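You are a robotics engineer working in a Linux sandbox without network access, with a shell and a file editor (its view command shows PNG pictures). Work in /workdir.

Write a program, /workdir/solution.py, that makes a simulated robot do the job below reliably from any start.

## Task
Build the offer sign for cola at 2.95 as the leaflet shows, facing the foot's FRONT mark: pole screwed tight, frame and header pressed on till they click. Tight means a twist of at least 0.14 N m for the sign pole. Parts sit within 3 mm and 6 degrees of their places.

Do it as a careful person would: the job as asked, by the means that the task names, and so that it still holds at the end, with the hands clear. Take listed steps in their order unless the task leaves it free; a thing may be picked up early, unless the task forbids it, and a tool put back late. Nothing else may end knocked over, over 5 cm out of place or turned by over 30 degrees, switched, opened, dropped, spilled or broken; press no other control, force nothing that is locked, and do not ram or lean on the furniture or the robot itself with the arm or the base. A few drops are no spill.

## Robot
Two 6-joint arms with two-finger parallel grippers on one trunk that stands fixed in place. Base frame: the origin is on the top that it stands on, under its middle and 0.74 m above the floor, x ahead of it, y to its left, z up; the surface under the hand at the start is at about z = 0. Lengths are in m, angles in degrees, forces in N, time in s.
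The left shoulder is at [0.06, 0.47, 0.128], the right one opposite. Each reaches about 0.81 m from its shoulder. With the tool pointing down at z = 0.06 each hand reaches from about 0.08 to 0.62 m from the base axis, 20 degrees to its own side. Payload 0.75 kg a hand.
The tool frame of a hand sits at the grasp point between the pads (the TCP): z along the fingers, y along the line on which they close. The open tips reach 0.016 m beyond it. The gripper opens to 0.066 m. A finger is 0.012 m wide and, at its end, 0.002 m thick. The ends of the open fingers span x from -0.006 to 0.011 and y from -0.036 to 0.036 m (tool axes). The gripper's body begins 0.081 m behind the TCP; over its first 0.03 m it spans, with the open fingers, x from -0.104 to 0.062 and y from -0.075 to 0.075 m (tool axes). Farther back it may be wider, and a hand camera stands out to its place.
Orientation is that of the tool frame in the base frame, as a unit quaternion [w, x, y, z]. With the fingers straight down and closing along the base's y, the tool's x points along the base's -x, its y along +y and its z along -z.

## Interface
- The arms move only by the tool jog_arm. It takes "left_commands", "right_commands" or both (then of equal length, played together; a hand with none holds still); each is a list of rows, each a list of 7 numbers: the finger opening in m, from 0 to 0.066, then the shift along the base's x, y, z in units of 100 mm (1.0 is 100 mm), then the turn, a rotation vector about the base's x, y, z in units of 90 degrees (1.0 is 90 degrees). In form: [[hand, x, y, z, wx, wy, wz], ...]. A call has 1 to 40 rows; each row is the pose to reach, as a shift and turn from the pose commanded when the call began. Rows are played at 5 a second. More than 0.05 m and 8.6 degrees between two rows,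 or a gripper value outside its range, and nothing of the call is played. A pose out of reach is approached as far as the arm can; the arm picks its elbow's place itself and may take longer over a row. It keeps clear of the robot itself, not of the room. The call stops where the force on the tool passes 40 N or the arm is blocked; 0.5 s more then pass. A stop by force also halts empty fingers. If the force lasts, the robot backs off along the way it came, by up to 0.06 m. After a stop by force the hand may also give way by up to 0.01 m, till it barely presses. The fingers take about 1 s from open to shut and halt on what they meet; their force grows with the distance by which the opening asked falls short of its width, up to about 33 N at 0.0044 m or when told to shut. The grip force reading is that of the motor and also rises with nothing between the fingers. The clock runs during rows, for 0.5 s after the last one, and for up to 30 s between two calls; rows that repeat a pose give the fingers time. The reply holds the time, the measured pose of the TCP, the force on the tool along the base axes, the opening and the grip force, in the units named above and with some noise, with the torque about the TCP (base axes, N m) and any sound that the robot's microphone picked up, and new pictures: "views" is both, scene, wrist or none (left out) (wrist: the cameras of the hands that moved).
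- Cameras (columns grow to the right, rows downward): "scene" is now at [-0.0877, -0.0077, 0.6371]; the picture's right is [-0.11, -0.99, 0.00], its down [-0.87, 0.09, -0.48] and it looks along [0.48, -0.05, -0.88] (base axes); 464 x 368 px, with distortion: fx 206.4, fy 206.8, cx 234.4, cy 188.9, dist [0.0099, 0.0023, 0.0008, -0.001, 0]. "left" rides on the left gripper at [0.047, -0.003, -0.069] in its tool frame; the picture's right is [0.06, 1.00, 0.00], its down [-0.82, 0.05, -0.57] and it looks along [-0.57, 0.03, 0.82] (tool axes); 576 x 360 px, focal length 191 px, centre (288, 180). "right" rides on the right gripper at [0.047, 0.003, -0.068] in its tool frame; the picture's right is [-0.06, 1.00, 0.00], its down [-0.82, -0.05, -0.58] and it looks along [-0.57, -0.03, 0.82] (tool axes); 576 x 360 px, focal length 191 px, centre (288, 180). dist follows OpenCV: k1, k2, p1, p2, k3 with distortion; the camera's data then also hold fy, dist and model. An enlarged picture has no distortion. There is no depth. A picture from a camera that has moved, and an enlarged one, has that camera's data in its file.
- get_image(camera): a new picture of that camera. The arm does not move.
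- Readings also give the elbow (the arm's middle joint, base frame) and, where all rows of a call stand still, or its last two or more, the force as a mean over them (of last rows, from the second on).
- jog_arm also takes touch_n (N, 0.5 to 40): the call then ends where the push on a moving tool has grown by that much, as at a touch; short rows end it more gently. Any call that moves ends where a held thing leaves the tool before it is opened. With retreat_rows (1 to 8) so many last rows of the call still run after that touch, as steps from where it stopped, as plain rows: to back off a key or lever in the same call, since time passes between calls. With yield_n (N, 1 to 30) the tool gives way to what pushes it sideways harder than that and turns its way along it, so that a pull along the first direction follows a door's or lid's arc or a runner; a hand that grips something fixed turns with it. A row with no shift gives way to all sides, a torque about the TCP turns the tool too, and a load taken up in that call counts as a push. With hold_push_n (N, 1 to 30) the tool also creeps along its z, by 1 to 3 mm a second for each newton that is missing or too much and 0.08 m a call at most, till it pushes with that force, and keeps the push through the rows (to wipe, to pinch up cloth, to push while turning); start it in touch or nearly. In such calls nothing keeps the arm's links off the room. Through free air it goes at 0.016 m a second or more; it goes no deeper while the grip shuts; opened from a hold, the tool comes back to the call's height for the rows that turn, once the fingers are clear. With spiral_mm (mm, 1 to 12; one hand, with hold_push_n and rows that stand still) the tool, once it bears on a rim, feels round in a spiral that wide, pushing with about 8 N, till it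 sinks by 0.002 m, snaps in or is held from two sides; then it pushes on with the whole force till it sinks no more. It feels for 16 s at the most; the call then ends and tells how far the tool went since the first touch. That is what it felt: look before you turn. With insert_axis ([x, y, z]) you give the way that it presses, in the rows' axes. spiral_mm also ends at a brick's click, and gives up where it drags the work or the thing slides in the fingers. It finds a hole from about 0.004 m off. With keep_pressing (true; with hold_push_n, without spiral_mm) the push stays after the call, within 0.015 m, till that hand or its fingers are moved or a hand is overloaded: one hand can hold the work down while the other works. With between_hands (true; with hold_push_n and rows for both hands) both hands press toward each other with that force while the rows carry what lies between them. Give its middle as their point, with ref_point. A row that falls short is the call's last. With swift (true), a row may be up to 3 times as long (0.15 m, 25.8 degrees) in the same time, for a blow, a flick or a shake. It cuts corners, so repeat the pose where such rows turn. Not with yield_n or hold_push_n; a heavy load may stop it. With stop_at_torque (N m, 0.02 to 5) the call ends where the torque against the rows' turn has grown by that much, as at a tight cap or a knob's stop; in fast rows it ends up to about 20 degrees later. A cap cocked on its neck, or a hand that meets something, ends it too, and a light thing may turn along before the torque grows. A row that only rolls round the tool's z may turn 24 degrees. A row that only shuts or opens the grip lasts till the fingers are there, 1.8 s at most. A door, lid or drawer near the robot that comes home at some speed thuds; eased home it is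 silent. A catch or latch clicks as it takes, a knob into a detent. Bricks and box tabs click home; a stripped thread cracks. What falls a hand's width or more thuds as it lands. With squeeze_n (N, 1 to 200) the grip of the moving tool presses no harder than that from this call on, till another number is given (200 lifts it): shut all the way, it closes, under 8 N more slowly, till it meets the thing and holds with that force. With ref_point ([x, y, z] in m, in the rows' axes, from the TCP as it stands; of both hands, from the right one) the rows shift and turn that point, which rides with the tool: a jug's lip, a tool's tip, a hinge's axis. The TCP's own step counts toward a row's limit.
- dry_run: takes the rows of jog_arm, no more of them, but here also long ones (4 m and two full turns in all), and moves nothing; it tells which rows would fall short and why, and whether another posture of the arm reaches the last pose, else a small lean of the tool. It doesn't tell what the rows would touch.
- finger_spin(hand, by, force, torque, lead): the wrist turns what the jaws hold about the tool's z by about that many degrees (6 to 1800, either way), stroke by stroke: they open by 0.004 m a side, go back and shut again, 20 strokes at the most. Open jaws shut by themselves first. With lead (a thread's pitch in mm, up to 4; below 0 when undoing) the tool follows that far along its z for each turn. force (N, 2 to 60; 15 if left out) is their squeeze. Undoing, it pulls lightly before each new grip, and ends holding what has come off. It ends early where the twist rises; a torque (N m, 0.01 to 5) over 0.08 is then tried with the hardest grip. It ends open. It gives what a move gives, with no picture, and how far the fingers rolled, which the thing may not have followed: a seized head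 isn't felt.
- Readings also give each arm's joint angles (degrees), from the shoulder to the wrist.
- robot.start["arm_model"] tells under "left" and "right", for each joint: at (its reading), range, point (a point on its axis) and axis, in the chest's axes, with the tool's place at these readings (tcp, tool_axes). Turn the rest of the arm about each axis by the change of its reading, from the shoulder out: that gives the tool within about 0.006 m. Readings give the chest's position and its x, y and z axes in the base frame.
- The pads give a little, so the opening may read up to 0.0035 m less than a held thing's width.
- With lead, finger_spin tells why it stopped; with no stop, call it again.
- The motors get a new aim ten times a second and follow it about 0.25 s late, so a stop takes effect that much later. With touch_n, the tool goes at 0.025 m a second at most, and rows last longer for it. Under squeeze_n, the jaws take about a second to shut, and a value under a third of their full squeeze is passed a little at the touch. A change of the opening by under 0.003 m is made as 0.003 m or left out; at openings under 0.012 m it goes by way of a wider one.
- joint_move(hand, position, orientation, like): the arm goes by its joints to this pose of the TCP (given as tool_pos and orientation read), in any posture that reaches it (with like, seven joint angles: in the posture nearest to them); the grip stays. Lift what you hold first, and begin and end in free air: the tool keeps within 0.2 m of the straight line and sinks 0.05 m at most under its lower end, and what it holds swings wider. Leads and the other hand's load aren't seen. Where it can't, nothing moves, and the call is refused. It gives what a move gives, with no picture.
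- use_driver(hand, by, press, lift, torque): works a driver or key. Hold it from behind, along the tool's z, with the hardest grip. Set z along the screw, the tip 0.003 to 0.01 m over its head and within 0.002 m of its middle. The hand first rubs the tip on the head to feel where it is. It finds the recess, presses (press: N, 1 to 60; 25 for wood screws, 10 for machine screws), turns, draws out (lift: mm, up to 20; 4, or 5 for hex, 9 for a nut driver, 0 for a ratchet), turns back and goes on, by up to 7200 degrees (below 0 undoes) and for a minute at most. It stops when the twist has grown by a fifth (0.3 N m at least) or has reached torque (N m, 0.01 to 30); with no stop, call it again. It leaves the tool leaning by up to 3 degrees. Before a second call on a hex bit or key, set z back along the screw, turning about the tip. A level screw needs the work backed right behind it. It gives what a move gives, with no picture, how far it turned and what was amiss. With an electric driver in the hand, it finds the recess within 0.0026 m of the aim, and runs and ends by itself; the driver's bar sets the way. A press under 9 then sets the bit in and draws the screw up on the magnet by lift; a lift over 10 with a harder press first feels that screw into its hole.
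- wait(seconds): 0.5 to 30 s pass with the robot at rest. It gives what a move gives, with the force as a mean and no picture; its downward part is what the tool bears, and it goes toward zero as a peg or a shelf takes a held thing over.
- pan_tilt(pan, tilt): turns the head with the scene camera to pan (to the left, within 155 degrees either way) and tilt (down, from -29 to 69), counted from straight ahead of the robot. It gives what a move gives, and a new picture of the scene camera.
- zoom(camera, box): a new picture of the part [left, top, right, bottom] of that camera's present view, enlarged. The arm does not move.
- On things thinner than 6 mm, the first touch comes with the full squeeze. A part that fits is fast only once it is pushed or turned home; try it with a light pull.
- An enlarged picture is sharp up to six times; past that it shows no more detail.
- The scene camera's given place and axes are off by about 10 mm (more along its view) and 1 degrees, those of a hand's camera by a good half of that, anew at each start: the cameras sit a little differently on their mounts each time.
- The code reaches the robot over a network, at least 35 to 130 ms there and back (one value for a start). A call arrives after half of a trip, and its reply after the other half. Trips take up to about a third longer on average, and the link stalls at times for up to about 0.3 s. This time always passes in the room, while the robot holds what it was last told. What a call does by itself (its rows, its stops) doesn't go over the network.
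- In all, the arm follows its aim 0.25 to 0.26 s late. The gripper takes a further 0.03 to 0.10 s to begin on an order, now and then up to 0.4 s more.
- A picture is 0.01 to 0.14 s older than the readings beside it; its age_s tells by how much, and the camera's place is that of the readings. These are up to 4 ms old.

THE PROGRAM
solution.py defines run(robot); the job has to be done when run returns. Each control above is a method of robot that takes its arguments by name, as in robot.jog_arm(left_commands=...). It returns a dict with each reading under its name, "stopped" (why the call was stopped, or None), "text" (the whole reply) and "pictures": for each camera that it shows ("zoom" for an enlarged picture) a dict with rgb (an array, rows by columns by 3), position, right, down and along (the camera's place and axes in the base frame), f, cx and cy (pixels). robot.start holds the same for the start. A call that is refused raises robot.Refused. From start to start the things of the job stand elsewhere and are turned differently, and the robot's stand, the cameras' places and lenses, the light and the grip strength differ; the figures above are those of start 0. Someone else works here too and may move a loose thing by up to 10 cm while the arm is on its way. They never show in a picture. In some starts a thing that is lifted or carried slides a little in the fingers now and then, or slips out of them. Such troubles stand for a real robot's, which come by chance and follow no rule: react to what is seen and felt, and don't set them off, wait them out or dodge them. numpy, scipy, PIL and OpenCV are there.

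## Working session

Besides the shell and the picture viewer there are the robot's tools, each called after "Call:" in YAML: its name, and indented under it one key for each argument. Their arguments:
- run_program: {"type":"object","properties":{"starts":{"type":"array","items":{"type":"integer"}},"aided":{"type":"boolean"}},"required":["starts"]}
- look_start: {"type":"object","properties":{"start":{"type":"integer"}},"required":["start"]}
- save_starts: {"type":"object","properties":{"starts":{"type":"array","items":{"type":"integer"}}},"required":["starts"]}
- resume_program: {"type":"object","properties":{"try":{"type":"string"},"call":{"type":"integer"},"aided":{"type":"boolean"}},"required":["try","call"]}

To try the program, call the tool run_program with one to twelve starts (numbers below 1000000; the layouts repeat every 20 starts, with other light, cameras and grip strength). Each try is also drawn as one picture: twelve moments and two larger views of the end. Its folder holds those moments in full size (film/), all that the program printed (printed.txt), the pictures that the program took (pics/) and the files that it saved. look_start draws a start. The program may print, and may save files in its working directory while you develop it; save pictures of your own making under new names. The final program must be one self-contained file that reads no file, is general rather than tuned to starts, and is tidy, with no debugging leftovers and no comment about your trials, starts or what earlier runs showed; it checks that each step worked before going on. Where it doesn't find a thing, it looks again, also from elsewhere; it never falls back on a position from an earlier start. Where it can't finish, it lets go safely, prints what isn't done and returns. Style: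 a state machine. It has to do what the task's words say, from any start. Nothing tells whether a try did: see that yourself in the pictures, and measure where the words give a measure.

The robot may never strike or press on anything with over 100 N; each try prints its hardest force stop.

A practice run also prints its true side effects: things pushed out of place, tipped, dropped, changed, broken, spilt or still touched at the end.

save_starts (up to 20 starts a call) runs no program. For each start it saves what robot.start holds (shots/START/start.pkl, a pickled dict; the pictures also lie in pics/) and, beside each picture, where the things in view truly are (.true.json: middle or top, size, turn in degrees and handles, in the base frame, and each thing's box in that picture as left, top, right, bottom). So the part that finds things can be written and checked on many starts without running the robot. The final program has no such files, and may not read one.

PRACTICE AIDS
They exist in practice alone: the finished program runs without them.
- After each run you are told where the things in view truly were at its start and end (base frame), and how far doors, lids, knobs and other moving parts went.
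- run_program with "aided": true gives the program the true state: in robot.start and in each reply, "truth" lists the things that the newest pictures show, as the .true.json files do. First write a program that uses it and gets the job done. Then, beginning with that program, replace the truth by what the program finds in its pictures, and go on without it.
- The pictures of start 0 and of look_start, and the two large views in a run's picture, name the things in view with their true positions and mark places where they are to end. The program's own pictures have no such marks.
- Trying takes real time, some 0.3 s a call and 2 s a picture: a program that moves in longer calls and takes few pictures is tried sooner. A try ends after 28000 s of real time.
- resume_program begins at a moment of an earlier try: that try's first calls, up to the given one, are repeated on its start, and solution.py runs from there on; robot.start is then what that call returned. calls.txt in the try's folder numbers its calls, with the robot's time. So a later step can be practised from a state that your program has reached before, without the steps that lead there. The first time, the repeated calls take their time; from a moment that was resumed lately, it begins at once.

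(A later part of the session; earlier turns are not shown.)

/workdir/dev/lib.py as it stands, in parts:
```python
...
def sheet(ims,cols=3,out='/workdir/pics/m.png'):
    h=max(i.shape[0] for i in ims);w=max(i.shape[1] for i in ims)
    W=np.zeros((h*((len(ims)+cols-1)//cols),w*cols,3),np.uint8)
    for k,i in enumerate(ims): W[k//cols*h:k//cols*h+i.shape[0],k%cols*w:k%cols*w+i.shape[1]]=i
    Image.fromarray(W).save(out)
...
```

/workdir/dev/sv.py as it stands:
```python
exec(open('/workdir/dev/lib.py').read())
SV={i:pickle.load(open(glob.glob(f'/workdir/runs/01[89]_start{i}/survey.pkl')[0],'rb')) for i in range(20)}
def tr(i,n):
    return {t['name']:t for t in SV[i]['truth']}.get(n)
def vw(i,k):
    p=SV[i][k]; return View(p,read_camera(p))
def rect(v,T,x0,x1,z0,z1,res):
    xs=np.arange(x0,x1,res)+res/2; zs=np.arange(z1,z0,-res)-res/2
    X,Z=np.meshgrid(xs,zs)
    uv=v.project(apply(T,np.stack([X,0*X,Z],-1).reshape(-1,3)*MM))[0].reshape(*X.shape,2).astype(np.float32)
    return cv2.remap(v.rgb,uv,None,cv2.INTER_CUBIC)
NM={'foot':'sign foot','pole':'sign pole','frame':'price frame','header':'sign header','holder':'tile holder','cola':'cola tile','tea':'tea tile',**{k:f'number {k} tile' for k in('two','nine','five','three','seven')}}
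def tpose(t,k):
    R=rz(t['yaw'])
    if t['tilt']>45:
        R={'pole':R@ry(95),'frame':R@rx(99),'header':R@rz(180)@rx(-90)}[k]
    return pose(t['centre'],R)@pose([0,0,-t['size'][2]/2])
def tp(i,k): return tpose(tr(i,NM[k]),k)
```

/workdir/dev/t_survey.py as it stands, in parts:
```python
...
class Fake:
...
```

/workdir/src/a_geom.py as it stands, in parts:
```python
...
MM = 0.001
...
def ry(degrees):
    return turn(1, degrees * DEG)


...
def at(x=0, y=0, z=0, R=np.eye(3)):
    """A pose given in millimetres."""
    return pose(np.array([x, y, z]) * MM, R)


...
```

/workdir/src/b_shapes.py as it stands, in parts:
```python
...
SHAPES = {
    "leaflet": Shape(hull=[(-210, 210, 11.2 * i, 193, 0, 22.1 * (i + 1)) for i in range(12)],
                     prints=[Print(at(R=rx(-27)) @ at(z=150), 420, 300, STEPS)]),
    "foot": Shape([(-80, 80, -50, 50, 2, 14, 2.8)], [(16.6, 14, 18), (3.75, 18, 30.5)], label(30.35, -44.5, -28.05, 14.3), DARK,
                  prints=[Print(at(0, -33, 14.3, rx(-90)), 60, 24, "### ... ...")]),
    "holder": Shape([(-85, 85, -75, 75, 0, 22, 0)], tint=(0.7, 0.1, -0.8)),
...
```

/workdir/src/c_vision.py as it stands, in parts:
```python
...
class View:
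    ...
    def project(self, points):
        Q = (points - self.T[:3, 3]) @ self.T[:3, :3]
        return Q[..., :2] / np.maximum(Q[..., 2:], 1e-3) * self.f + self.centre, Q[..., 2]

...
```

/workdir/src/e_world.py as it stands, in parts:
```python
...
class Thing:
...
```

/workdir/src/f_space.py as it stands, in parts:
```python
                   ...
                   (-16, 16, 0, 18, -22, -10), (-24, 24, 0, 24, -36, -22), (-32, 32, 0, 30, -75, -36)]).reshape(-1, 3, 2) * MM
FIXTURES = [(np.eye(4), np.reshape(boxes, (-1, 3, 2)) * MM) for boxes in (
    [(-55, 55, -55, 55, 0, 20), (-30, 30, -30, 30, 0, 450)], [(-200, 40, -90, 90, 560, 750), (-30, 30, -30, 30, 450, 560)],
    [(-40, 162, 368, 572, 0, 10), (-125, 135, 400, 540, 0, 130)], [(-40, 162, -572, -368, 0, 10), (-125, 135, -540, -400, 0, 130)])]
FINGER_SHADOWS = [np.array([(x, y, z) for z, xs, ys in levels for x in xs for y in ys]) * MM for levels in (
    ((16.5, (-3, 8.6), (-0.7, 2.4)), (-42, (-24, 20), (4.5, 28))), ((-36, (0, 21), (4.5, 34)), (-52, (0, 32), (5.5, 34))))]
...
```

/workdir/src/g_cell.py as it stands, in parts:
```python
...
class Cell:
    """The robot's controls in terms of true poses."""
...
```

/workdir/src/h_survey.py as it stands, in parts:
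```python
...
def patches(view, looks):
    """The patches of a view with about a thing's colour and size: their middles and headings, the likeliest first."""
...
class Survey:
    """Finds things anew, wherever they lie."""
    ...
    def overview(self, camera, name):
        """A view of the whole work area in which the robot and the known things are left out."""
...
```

View /workdir/pics/m.png

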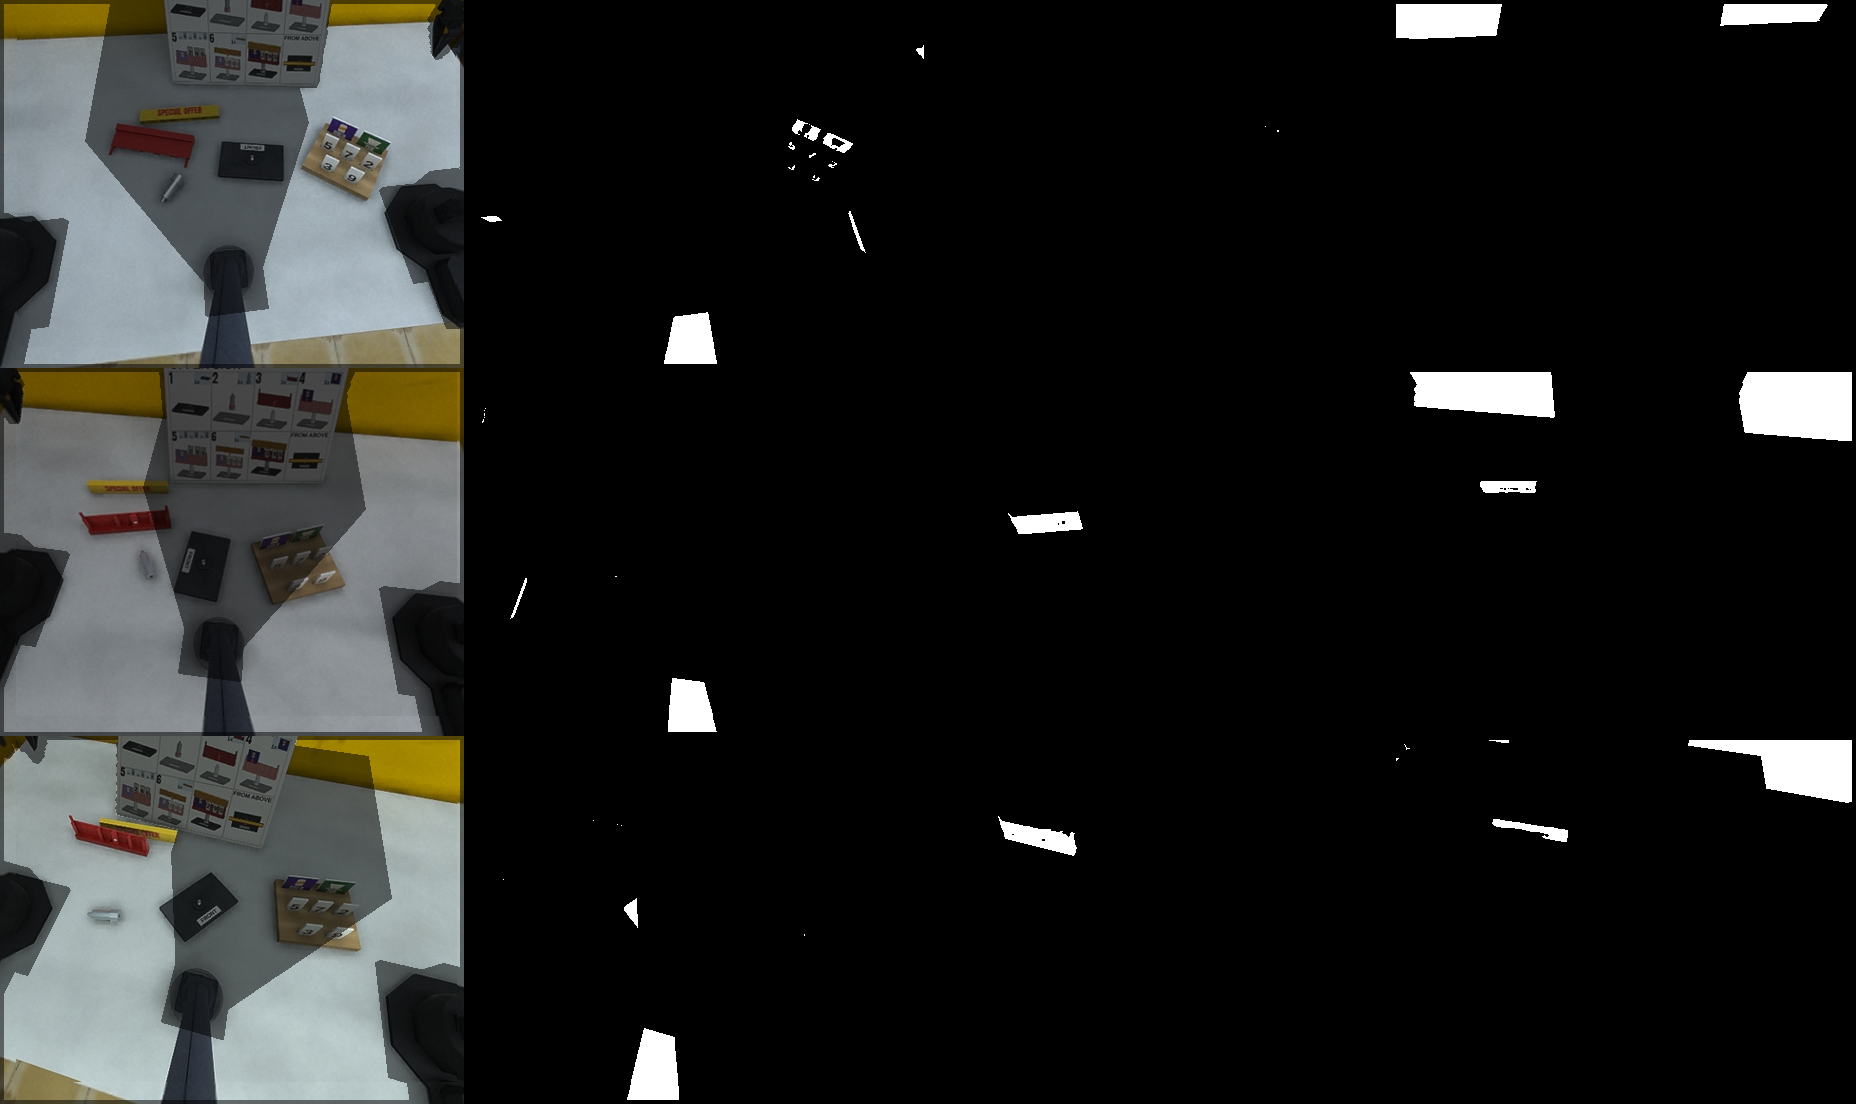

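```bash
cd /workdir; python3 - <<'EOF'
p='src/f_space.py'; s=open(p).read()
a=s.index('FIXTURES ='); b=s.index('FINGER_SHADOWS')
s=s[:a]+'''FIXTURES = [(T, np.reshape(boxes, (-1, 3, 2)) * MM) for T, boxes in (
    (at(), [(-50, 62, -55, 55, 0, 20)]), (at(10, R=ry(-18)), [(-40, 32, -32, 32, 0, 400), (-40, 32, -32, 32, 400, 650)]),
    (at(), [(-250, 20, -90, 90, 560, 750)]),
    *((at(60, side * 470), [(-100, 102, -102, 102, 0, 10), (-185, 75, -72, 72, 0, 130)]) for side in (1, -1)))]
'''+s[b:]
open(p,'w').write(s)
EOF
export OMP_NUM_THREADS=1 OPENBLAS_NUM_THREADS=1; (python3 dev/t_survey.py 0 1 2 3 4 5 6 7 8 9 > /tmp/s1.txt 2>&1 &) ; python3 dev/t_survey.py 10 11 12 13 14 15 16 17 18 19 > /tmp/s2.txt 2>&1; sleep 15; cat /tmp/s1.txt /tmp/s2.txt | grep -v "tiles \[('cola', -40, 55), ('two', 52, 0), ('nine', 30, -55), ('five', -52, 0)" | sed 's/-0\./ 0./g'
```

```text
== start 0
   leaflet [23.  4.  0.  0.  0. -3.] best 0.00 q 0.00 next 0.00 n 0 1.5s
   foot [11.  1. -1.  0.  0. -1.] best 1.04 q 0.85 next 0.59 n 2 1.0s
   holder [10. -2.  0.  0.  0.  0.] best 0.99 q 0.59 next 0.62 n 8 2.1s
   frame [16.  0.  0.  0.  1. -1.] best 0.83 q 0.83 next 0.62 n 6 2.7s
   header [19. -2.  0.  0.  0.  0.] best 1.15 q 0.86 next 0.97 n 8 1.7s
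   pole [324. -92.   0.   2.  -5. -52.] best 0.31 q 0.31 next 0.29 n 52 12.5s
== start 1
   leaflet [ 3. -9.  0.  0.  0.  1.] best 0.00 q 0.00 next 0.00 n 0 1.3s
   foot [ 1. -9. -1.  0.  0.  0.] best 1.09 q 0.90 next 0.63 n 2 0.9s
   holder [  3. -11.   0.   0.   0.   0.] best 0.90 q 0.50 next 0.51 n 8 2.4s
   frame [ 2. -9.  0.  0.  0.  0.] best 0.91 q 0.76 next 0.50 n 6 3.2s
   header [ 3. -7.  0.  0. -1.  0.] best 1.05 q 0.87 next 0.87 n 8 2.2s
   pole [ 1. -8.  0.  0.  0.  0.] best 0.48 q 0.48 next 0.34 n 52 10.1s
== start 2
   leaflet [ 5. 16.  0.  0.  0. -2.] best 0.00 q 0.00 next 0.00 n 0 0.9s
   foot [ 3. 14. -1.  0.  0. -1.] best 1.13 q 0.94 next 0.66 n 2 0.6s
   holder [ 2.  8.  0.  0.  0.  0.] best 0.93 q 0.53 next 0.54 n 8 1.3s
   frame [ 3. 10.  0.  0.  0.  0.] best 0.94 q 0.81 next 0.53 n 6 1.8s
   header [ 3. 11.  0.  0. -1.  0.] best 1.05 q 0.88 next 0.88 n 8 1.3s
   pole [ 0. 12.  0.  0.  0. -1.] best 0.48 q 0.48 next 0.38 n 52 7.7s
== start 3
   leaflet [54. -4.  0.  0.  0. -2.] best 0.00 q 0.00 next 0.00 n 0 0.9s
   foot [16. -2.  0.  0.  0.  0.] best 0.98 q 0.79 next 0.57 n 2 0.5s
   holder [19. -6.  0.  0.  0.  0.] best 0.96 q 0.56 next 0.60 n 8 1.3s
   frame [11. -4.  0.  0.  0.  1.] best 0.93 q 0.79 next 0.53 n 6 1.8s
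   header [18. -2.  0.  0.  0.  0.] best 0.99 q 0.81 next 0.81 n 8 1.2s
   pole [14. -5.  0.  0.  0.  1.] best 0.47 q 0.47 next 0.36 n 52 7.5s
== start 4
   leaflet [37.  5.  0.  0.  0.  1.] best 0.00 q 0.00 next 0.00 n 0 0.9s
   foot [ 0. -1.  0.  0.  0.  1.] best 1.08 q 0.89 next 0.62 n 2 0.5s
   holder [ 4. -3.  0.  0.  0.  1.] best 0.95 q 0.58 next 0.62 n 8 1.3s
   frame [-2.  0.  0.  0.  0.  0.] best 0.99 q 0.83 next 0.57 n 6 1.8s
   header [-2.  2.  0.  0.  0.  1.] best 1.07 q 0.89 next 0.89 n 8 1.2s
   pole [-3.  0.  0.  0.  0.  1.] best 0.67 q 0.67 next 0.21 n 13 2.1s
== start 5
   leaflet [ 11. -15.   0.   0.   0.   1.] best 0.00 q 0.00 next 0.00 n 0 0.9s
   foot [ -4. -10.  -1.   0.   0.   0.] best 1.07 q 0.88 next 0.62 n 2 0.6s
   holder [ -4. -12.   0.   0.   0.   0.] best 0.90 q 0.50 next 0.54 n 8 1.3s
   frame [-5. -9.  1.  0.  0.  0.] best 0.94 q 0.80 next 0.50 n 6 1.8s
   header [-5. -7.  0.  0. -1.  0.] best 1.07 q 0.89 next 0.89 n 8 1.2s
   pole [  9. 103.   0. 189.   2.   2.] best 0.50 q 0.50 next 0.44 n 52 7.3s
== start 6
   leaflet [ 558. -128.    0.    0.    0.  -91.] best 0.00 q 0.00 next 0.00 n 0 0.9s
   foot [-4.  5. -1.  0.  0.  0.] best 1.05 q 0.86 next 0.62 n 2 0.5s
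   holder [-1.  5.  0.  0.  0.  0.] best 0.87 q 0.47 next 0.48 n 8 1.3s
   frame [-2.  7.  1.  0.  0.  0.] best 0.97 q 0.80 next 0.67 n 6 1.8s
   header [ 5.  6.  0.  0.  0.  0.] best 1.14 q 0.81 next 0.95 n 8 1.2s
   pole [ 2.  7.  0.  0.  0.  0.] best 0.45 q 0.45 next 0.36 n 52 7.2s
== start 7
   leaflet [-6. -5.  0.  0.  0.  0.] best 0.00 q 0.00 next 0.00 n 0 0.9s
   foot [-5. -6.  0.  0.  0.  0.] best 1.09 q 0.90 next 0.64 n 2 0.5s
   holder [ 1. -8.  0.  0.  0.  0.] best 0.99 q 0.59 next 0.61 n 8 1.2s
   frame [-2. -5.  0.  0.  0.  0.] best 0.98 q 0.82 next 0.56 n 6 1.8s
   header [-1. -5.  0.  0.  0.  0.] best 0.86 q 0.68 next 0.79 n 8 1.2s
   pole [-1. -5.  0.  0.  0.  0.] best 0.51 q 0.51 next 0.27 n 52 7.5s
== start 8
   leaflet [531. -88.   0.   0.   0. -88.] best 0.00 q 0.00 next 0.00 n 0 0.9s
   foot [  1. -12.  -1.   0.   0.   0.] best 1.04 q 0.85 next 0.59 n 2 0.5s
   holder [  3. -15.   0.   0.   0.  -1.] best 0.87 q 0.47 next 0.53 n 8 1.3s
   frame [  4. -12.   0.   0.   0.   0.] best 0.94 q 0.78 next 0.55 n 6 1.8s
   header [  9. -13.   0.   0.   0.   0.] best 1.08 q 0.76 next 0.90 n 8 1.3s
   pole [  6. -10.   0.   0.   0.  -1.] best 0.55 q 0.55 next 0.28 n 39 5.6s
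== start 9
   leaflet [25.  2.  0.  0.  0. -1.] best 0.00 q 0.00 next 0.00 n 0 0.9s
   foot [-1.  2.  0.  0.  0. -1.] best 1.08 q 0.89 next 0.61 n 2 0.5s
   holder [-4. -1.  0.  0.  0. -1.] best 1.00 q 0.60 next 0.66 n 8 1.3s
   frame [ 2.  1.  1.  0.  0.  0.] best 0.98 q 0.82 next 0.55 n 6 1.8s
   header [ 1.  1.  0.  0.  0. -1.] best 0.93 q 0.84 next 0.84 n 8 1.1s
   pole [ 0.  5.  0.  0.  0. -1.] best 0.44 q 0.44 next 0.40 n 52 7.3s
== start 10
   leaflet [391.  68.   0.   0.   0. -90.] best 0.00 q 0.00 next 0.00 n 0 1.4s
   foot [ 2.  8.  0.  0.  0.  1.] best 1.11 q 0.92 next 0.65 n 2 1.0s
   holder [ 7.  2.  0.  0.  0.  1.] best 0.91 q 0.51 next 0.51 n 8 2.3s
   frame [ 0.  4.  0.  0.  1.  1.] best 0.84 q 0.84 next 0.71 n 6 2.7s
   header [-2.  8.  0.  0.  0.  1.] best 1.05 q 0.89 next 0.89 n 8 1.9s
   pole [-35.  34.   0.  -4.  -4.  55.] best 0.56 q 0.56 next 0.29 n 13 3.1s
== start 11
   leaflet [21. -7.  0.  0.  0.  1.] best 0.00 q 0.00 next 0.00 n 0 1.7s
   foot [ 0. -1. -1.  0.  0.  0.] best 1.10 q 0.91 next 0.64 n 2 0.9s
   holder [ 1. -2.  0.  0.  0.  0.] best 0.93 q 0.53 next 0.54 n 8 2.1s
   frame [-1.  1.  0.  0. -1.  0.] best 0.78 q 0.78 next 0.45 n 6 3.1s
   header [ 0.  1.  0.  0. -1.  0.] best 1.08 q 0.90 next 0.90 n 8 2.0s
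   pole [-2.  1.  0.  0.  0.  0.] best 0.57 q 0.57 next 0.53 n 39 9.9s
== start 12
   leaflet [ 15. -13.   0.   0.   0.  -1.] best 0.00 q 0.00 next 0.00 n 0 2.3s
   foot [-6. -8. -1.  0.  0. -1.] best 1.08 q 0.90 next 0.61 n 2 0.7s
   holder [ -9. -11.   0.   0.   0.   0.] best 0.90 q 0.50 next 0.50 n 8 1.8s
   frame [ -5. -11.   0.   0.  -1.   0.] best 0.84 q 0.84 next 0.51 n 6 2.3s
   header [ -4. -11.   0.   0.   0.   0.] best 1.05 q 0.88 next 0.88 n 8 1.7s
   pole [-7. -9.  0.  0.  0.  0.] best 0.53 q 0.53 next 0.43 n 52 7.3s
== start 13
   leaflet [-9. -8.  0.  0.  0.  0.] best 0.00 q 0.00 next 0.00 n 0 0.9s
   foot [-10.  -4.  -1.   0.   0.   0.] best 1.09 q 0.91 next 0.62 n 2 0.6s
   holder [-9. -3.  0.  0.  0. -1.] best 0.95 q 0.55 next 0.55 n 8 1.2s
   frame [-6.  0.  0.  0.  0.  0.] best 0.92 q 0.77 next 0.51 n 6 1.8s
   header [-7. -2.  0.  0.  0.  0.] best 0.95 q 0.81 next 0.81 n 8 1.2s
   pole [-9. -1.  0.  0.  0.  0.] best 0.35 q 0.35 next 0.31 n 52 7.7s
== start 14
   leaflet [-22.   4.   0.   0.   0.   0.] best 0.00 q 0.00 next 0.00 n 0 0.9s
   foot [-2.  3. -1.  0.  0.  0.] best 1.08 q 0.89 next 0.62 n 2 0.5s
   holder [ 0. -5.  0.  0.  0.  0.] best 0.90 q 0.50 next 0.50 n 8 1.3s
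   frame [-3.  2.  0.  0.  1.  0.] best 0.79 q 0.79 next 0.69 n 6 1.8s
   header [-3.  4.  0.  0. -1.  0.] best 1.05 q 0.87 next 0.87 n 8 1.2s
   pole [-4.  3.  0.  0.  0.  0.] best 0.47 q 0.47 next 0.42 n 52 7.4s
== start 15
   leaflet [15. -1.  0.  0.  0. -1.] best 0.00 q 0.00 next 0.00 n 0 0.9s
   foot [-1. -5.  0.  0.  0.  1.] best 1.09 q 0.91 next 0.63 n 2 0.6s
   holder [ 3. -8.  0.  0.  0.  0.] best 0.93 q 0.53 next 0.58 n 8 1.3s
   frame [-1. -4.  0.  0.  0.  0.] best 0.88 q 0.77 next 0.52 n 6 1.8s
   header [ 2. -2.  0.  0.  0.  0.] best 0.97 q 0.68 next 0.79 n 8 1.2s
   pole [ 1. -3.  0.  0.  0.  0.] best 0.45 q 0.45 next 0.31 n 52 7.3s
== start 16
   leaflet [ 7. 15.  0.  0.  0.  1.] best 0.00 q 0.00 next 0.00 n 0 0.9s
   foot [-1. 12. -1.  0.  0.  1.] best 1.08 q 0.90 next 0.63 n 2 0.6s
   holder [ 5. 11.  0.  0.  0.  1.] best 0.99 q 0.59 next 0.59 n 8 1.3s
   frame [ 1. 15.  0.  0.  1.  1.] best 0.77 q 0.77 next 0.61 n 6 1.7s
   header [ 4. 17.  0.  0.  0.  1.] best 1.01 q 0.69 next 0.83 n 8 1.2s
   pole [ 2. 13.  0.  0.  0.  0.] best 0.47 q 0.47 next 0.33 n 52 7.6s
== start 17
   leaflet [456.  18.   0.   0.   0. -88.] best 0.00 q 0.00 next 0.00 n 0 0.9s
   foot [ 3. -6. -1.  0.  0.  0.] best 1.03 q 0.84 next 0.58 n 2 0.5s
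   holder [  7. -20.   0.   0.   0.   1.] best 0.86 q 0.46 next 0.49 n 8 1.3s
   frame [  3. -10.   0.   0.   0.   0.] best 0.89 q 0.76 next 0.49 n 6 1.8s
   header [  2. -10.   0.   0.   0.   0.] best 1.06 q 0.88 next 0.88 n 8 1.2s
   pole [ 1. -8.  0.  0.  0.  0.] best 0.54 q 0.54 next 0.51 n 52 7.3s
== start 18
   leaflet [18.  3.  0.  0.  0. -1.] best 0.00 q 0.00 next 0.00 n 0 0.9s
   foot [ 8.  4. -1.  0.  0. -1.] best 1.11 q 0.92 next 0.63 n 2 0.6s
   holder [ 8.  0.  0.  0.  0.  0.] best 0.96 q 0.56 next 0.56 n 8 1.3s
   frame [10.  4.  0.  0.  0.  0.] best 0.95 q 0.80 next 0.53 n 6 1.8s
   header [ 9.  3.  0.  0. -1. -1.] best 1.04 q 0.87 next 0.87 n 8 1.2s
   pole [ 6.  6.  0.  0.  0. -1.] best 0.37 q 0.37 next 0.35 n 52 7.5s
== start 19
   leaflet [-9. -9.  0.  0.  0.  0.] best 0.00 q 0.00 next 0.00 n 0 0.9s
   foot [  6. -12.  -1.   0.   0.   0.] best 1.04 q 0.85 next 0.59 n 2 0.5s
   holder [  8. -11.   0.   0.   0.   0.] best 0.84 q 0.44 next 0.47 n 8 1.3s
   frame [ 5. -9.  0.  0.  1.  1.] best 0.77 q 0.77 next 0.62 n 6 1.7s
   header [12. -5.  0.  0.  0.  0.] best 1.11 q 0.81 next 0.95 n 8 1.2s
   pole [ -3. -53.   0.   6.  -2.  55.] best 0.47 q 0.47 next 0.34 n 52 7.5s
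```

```bash
cd /workdir; cat >> dev/t_survey.py <<'EOF'
def restored(i):
    c=Cell(Fake(i)); x,P,th=pickle.load(open(f'/workdir/dev/found_{i}.pkl','rb')); w=c.world; w.x,w.P=x,P
    for k,(p,r,ix) in th.items(): w.things[k]=Thing(SHAPES[k],p,r,ix); w.slots[k]=ix
    return c
EOF
cat > /tmp/a.py <<'EOF'
__name__='x'
exec(open('/workdir/dev/t_survey.py').read())
ims=[]
for i in (0,5,13,18,19,1):
    c=restored(i); s=Survey(c); c.world.things.pop('pole')
    v=s.overview('scene','pole')
    im=v.rgb.copy(); im[v.mask==0]//=2
    grey, known = v.image.mean(2), v.mask.astype(np.float32)
    ground = cv2.GaussianBlur(grey * known, (0, 0), 3) / (cv2.GaussianBlur(known, (0, 0), 3) + 1e-6)
    e=cv2.GaussianBlur(np.abs(grey - ground) * known, (0, 0), 1.5)/np.median(grey)
    for k,(p,h) in enumerate(patches(v,LOOKS['pole'])):
        u=v.project(p)[0]; cv2.putText(im,str(k),(int(u[0]),int(u[1])),0,.5,(255,0,0))
    ims+=[im,np.dstack([e*3000,(e>.022)*255,e*3000]).clip(0,255).astype(np.uint8)]
sheet(ims,4)
EOF
export OMP_NUM_THREADS=1 OPENBLAS_NUM_THREADS=1; python3 /tmp/a.py
```

```text
(no output)
```

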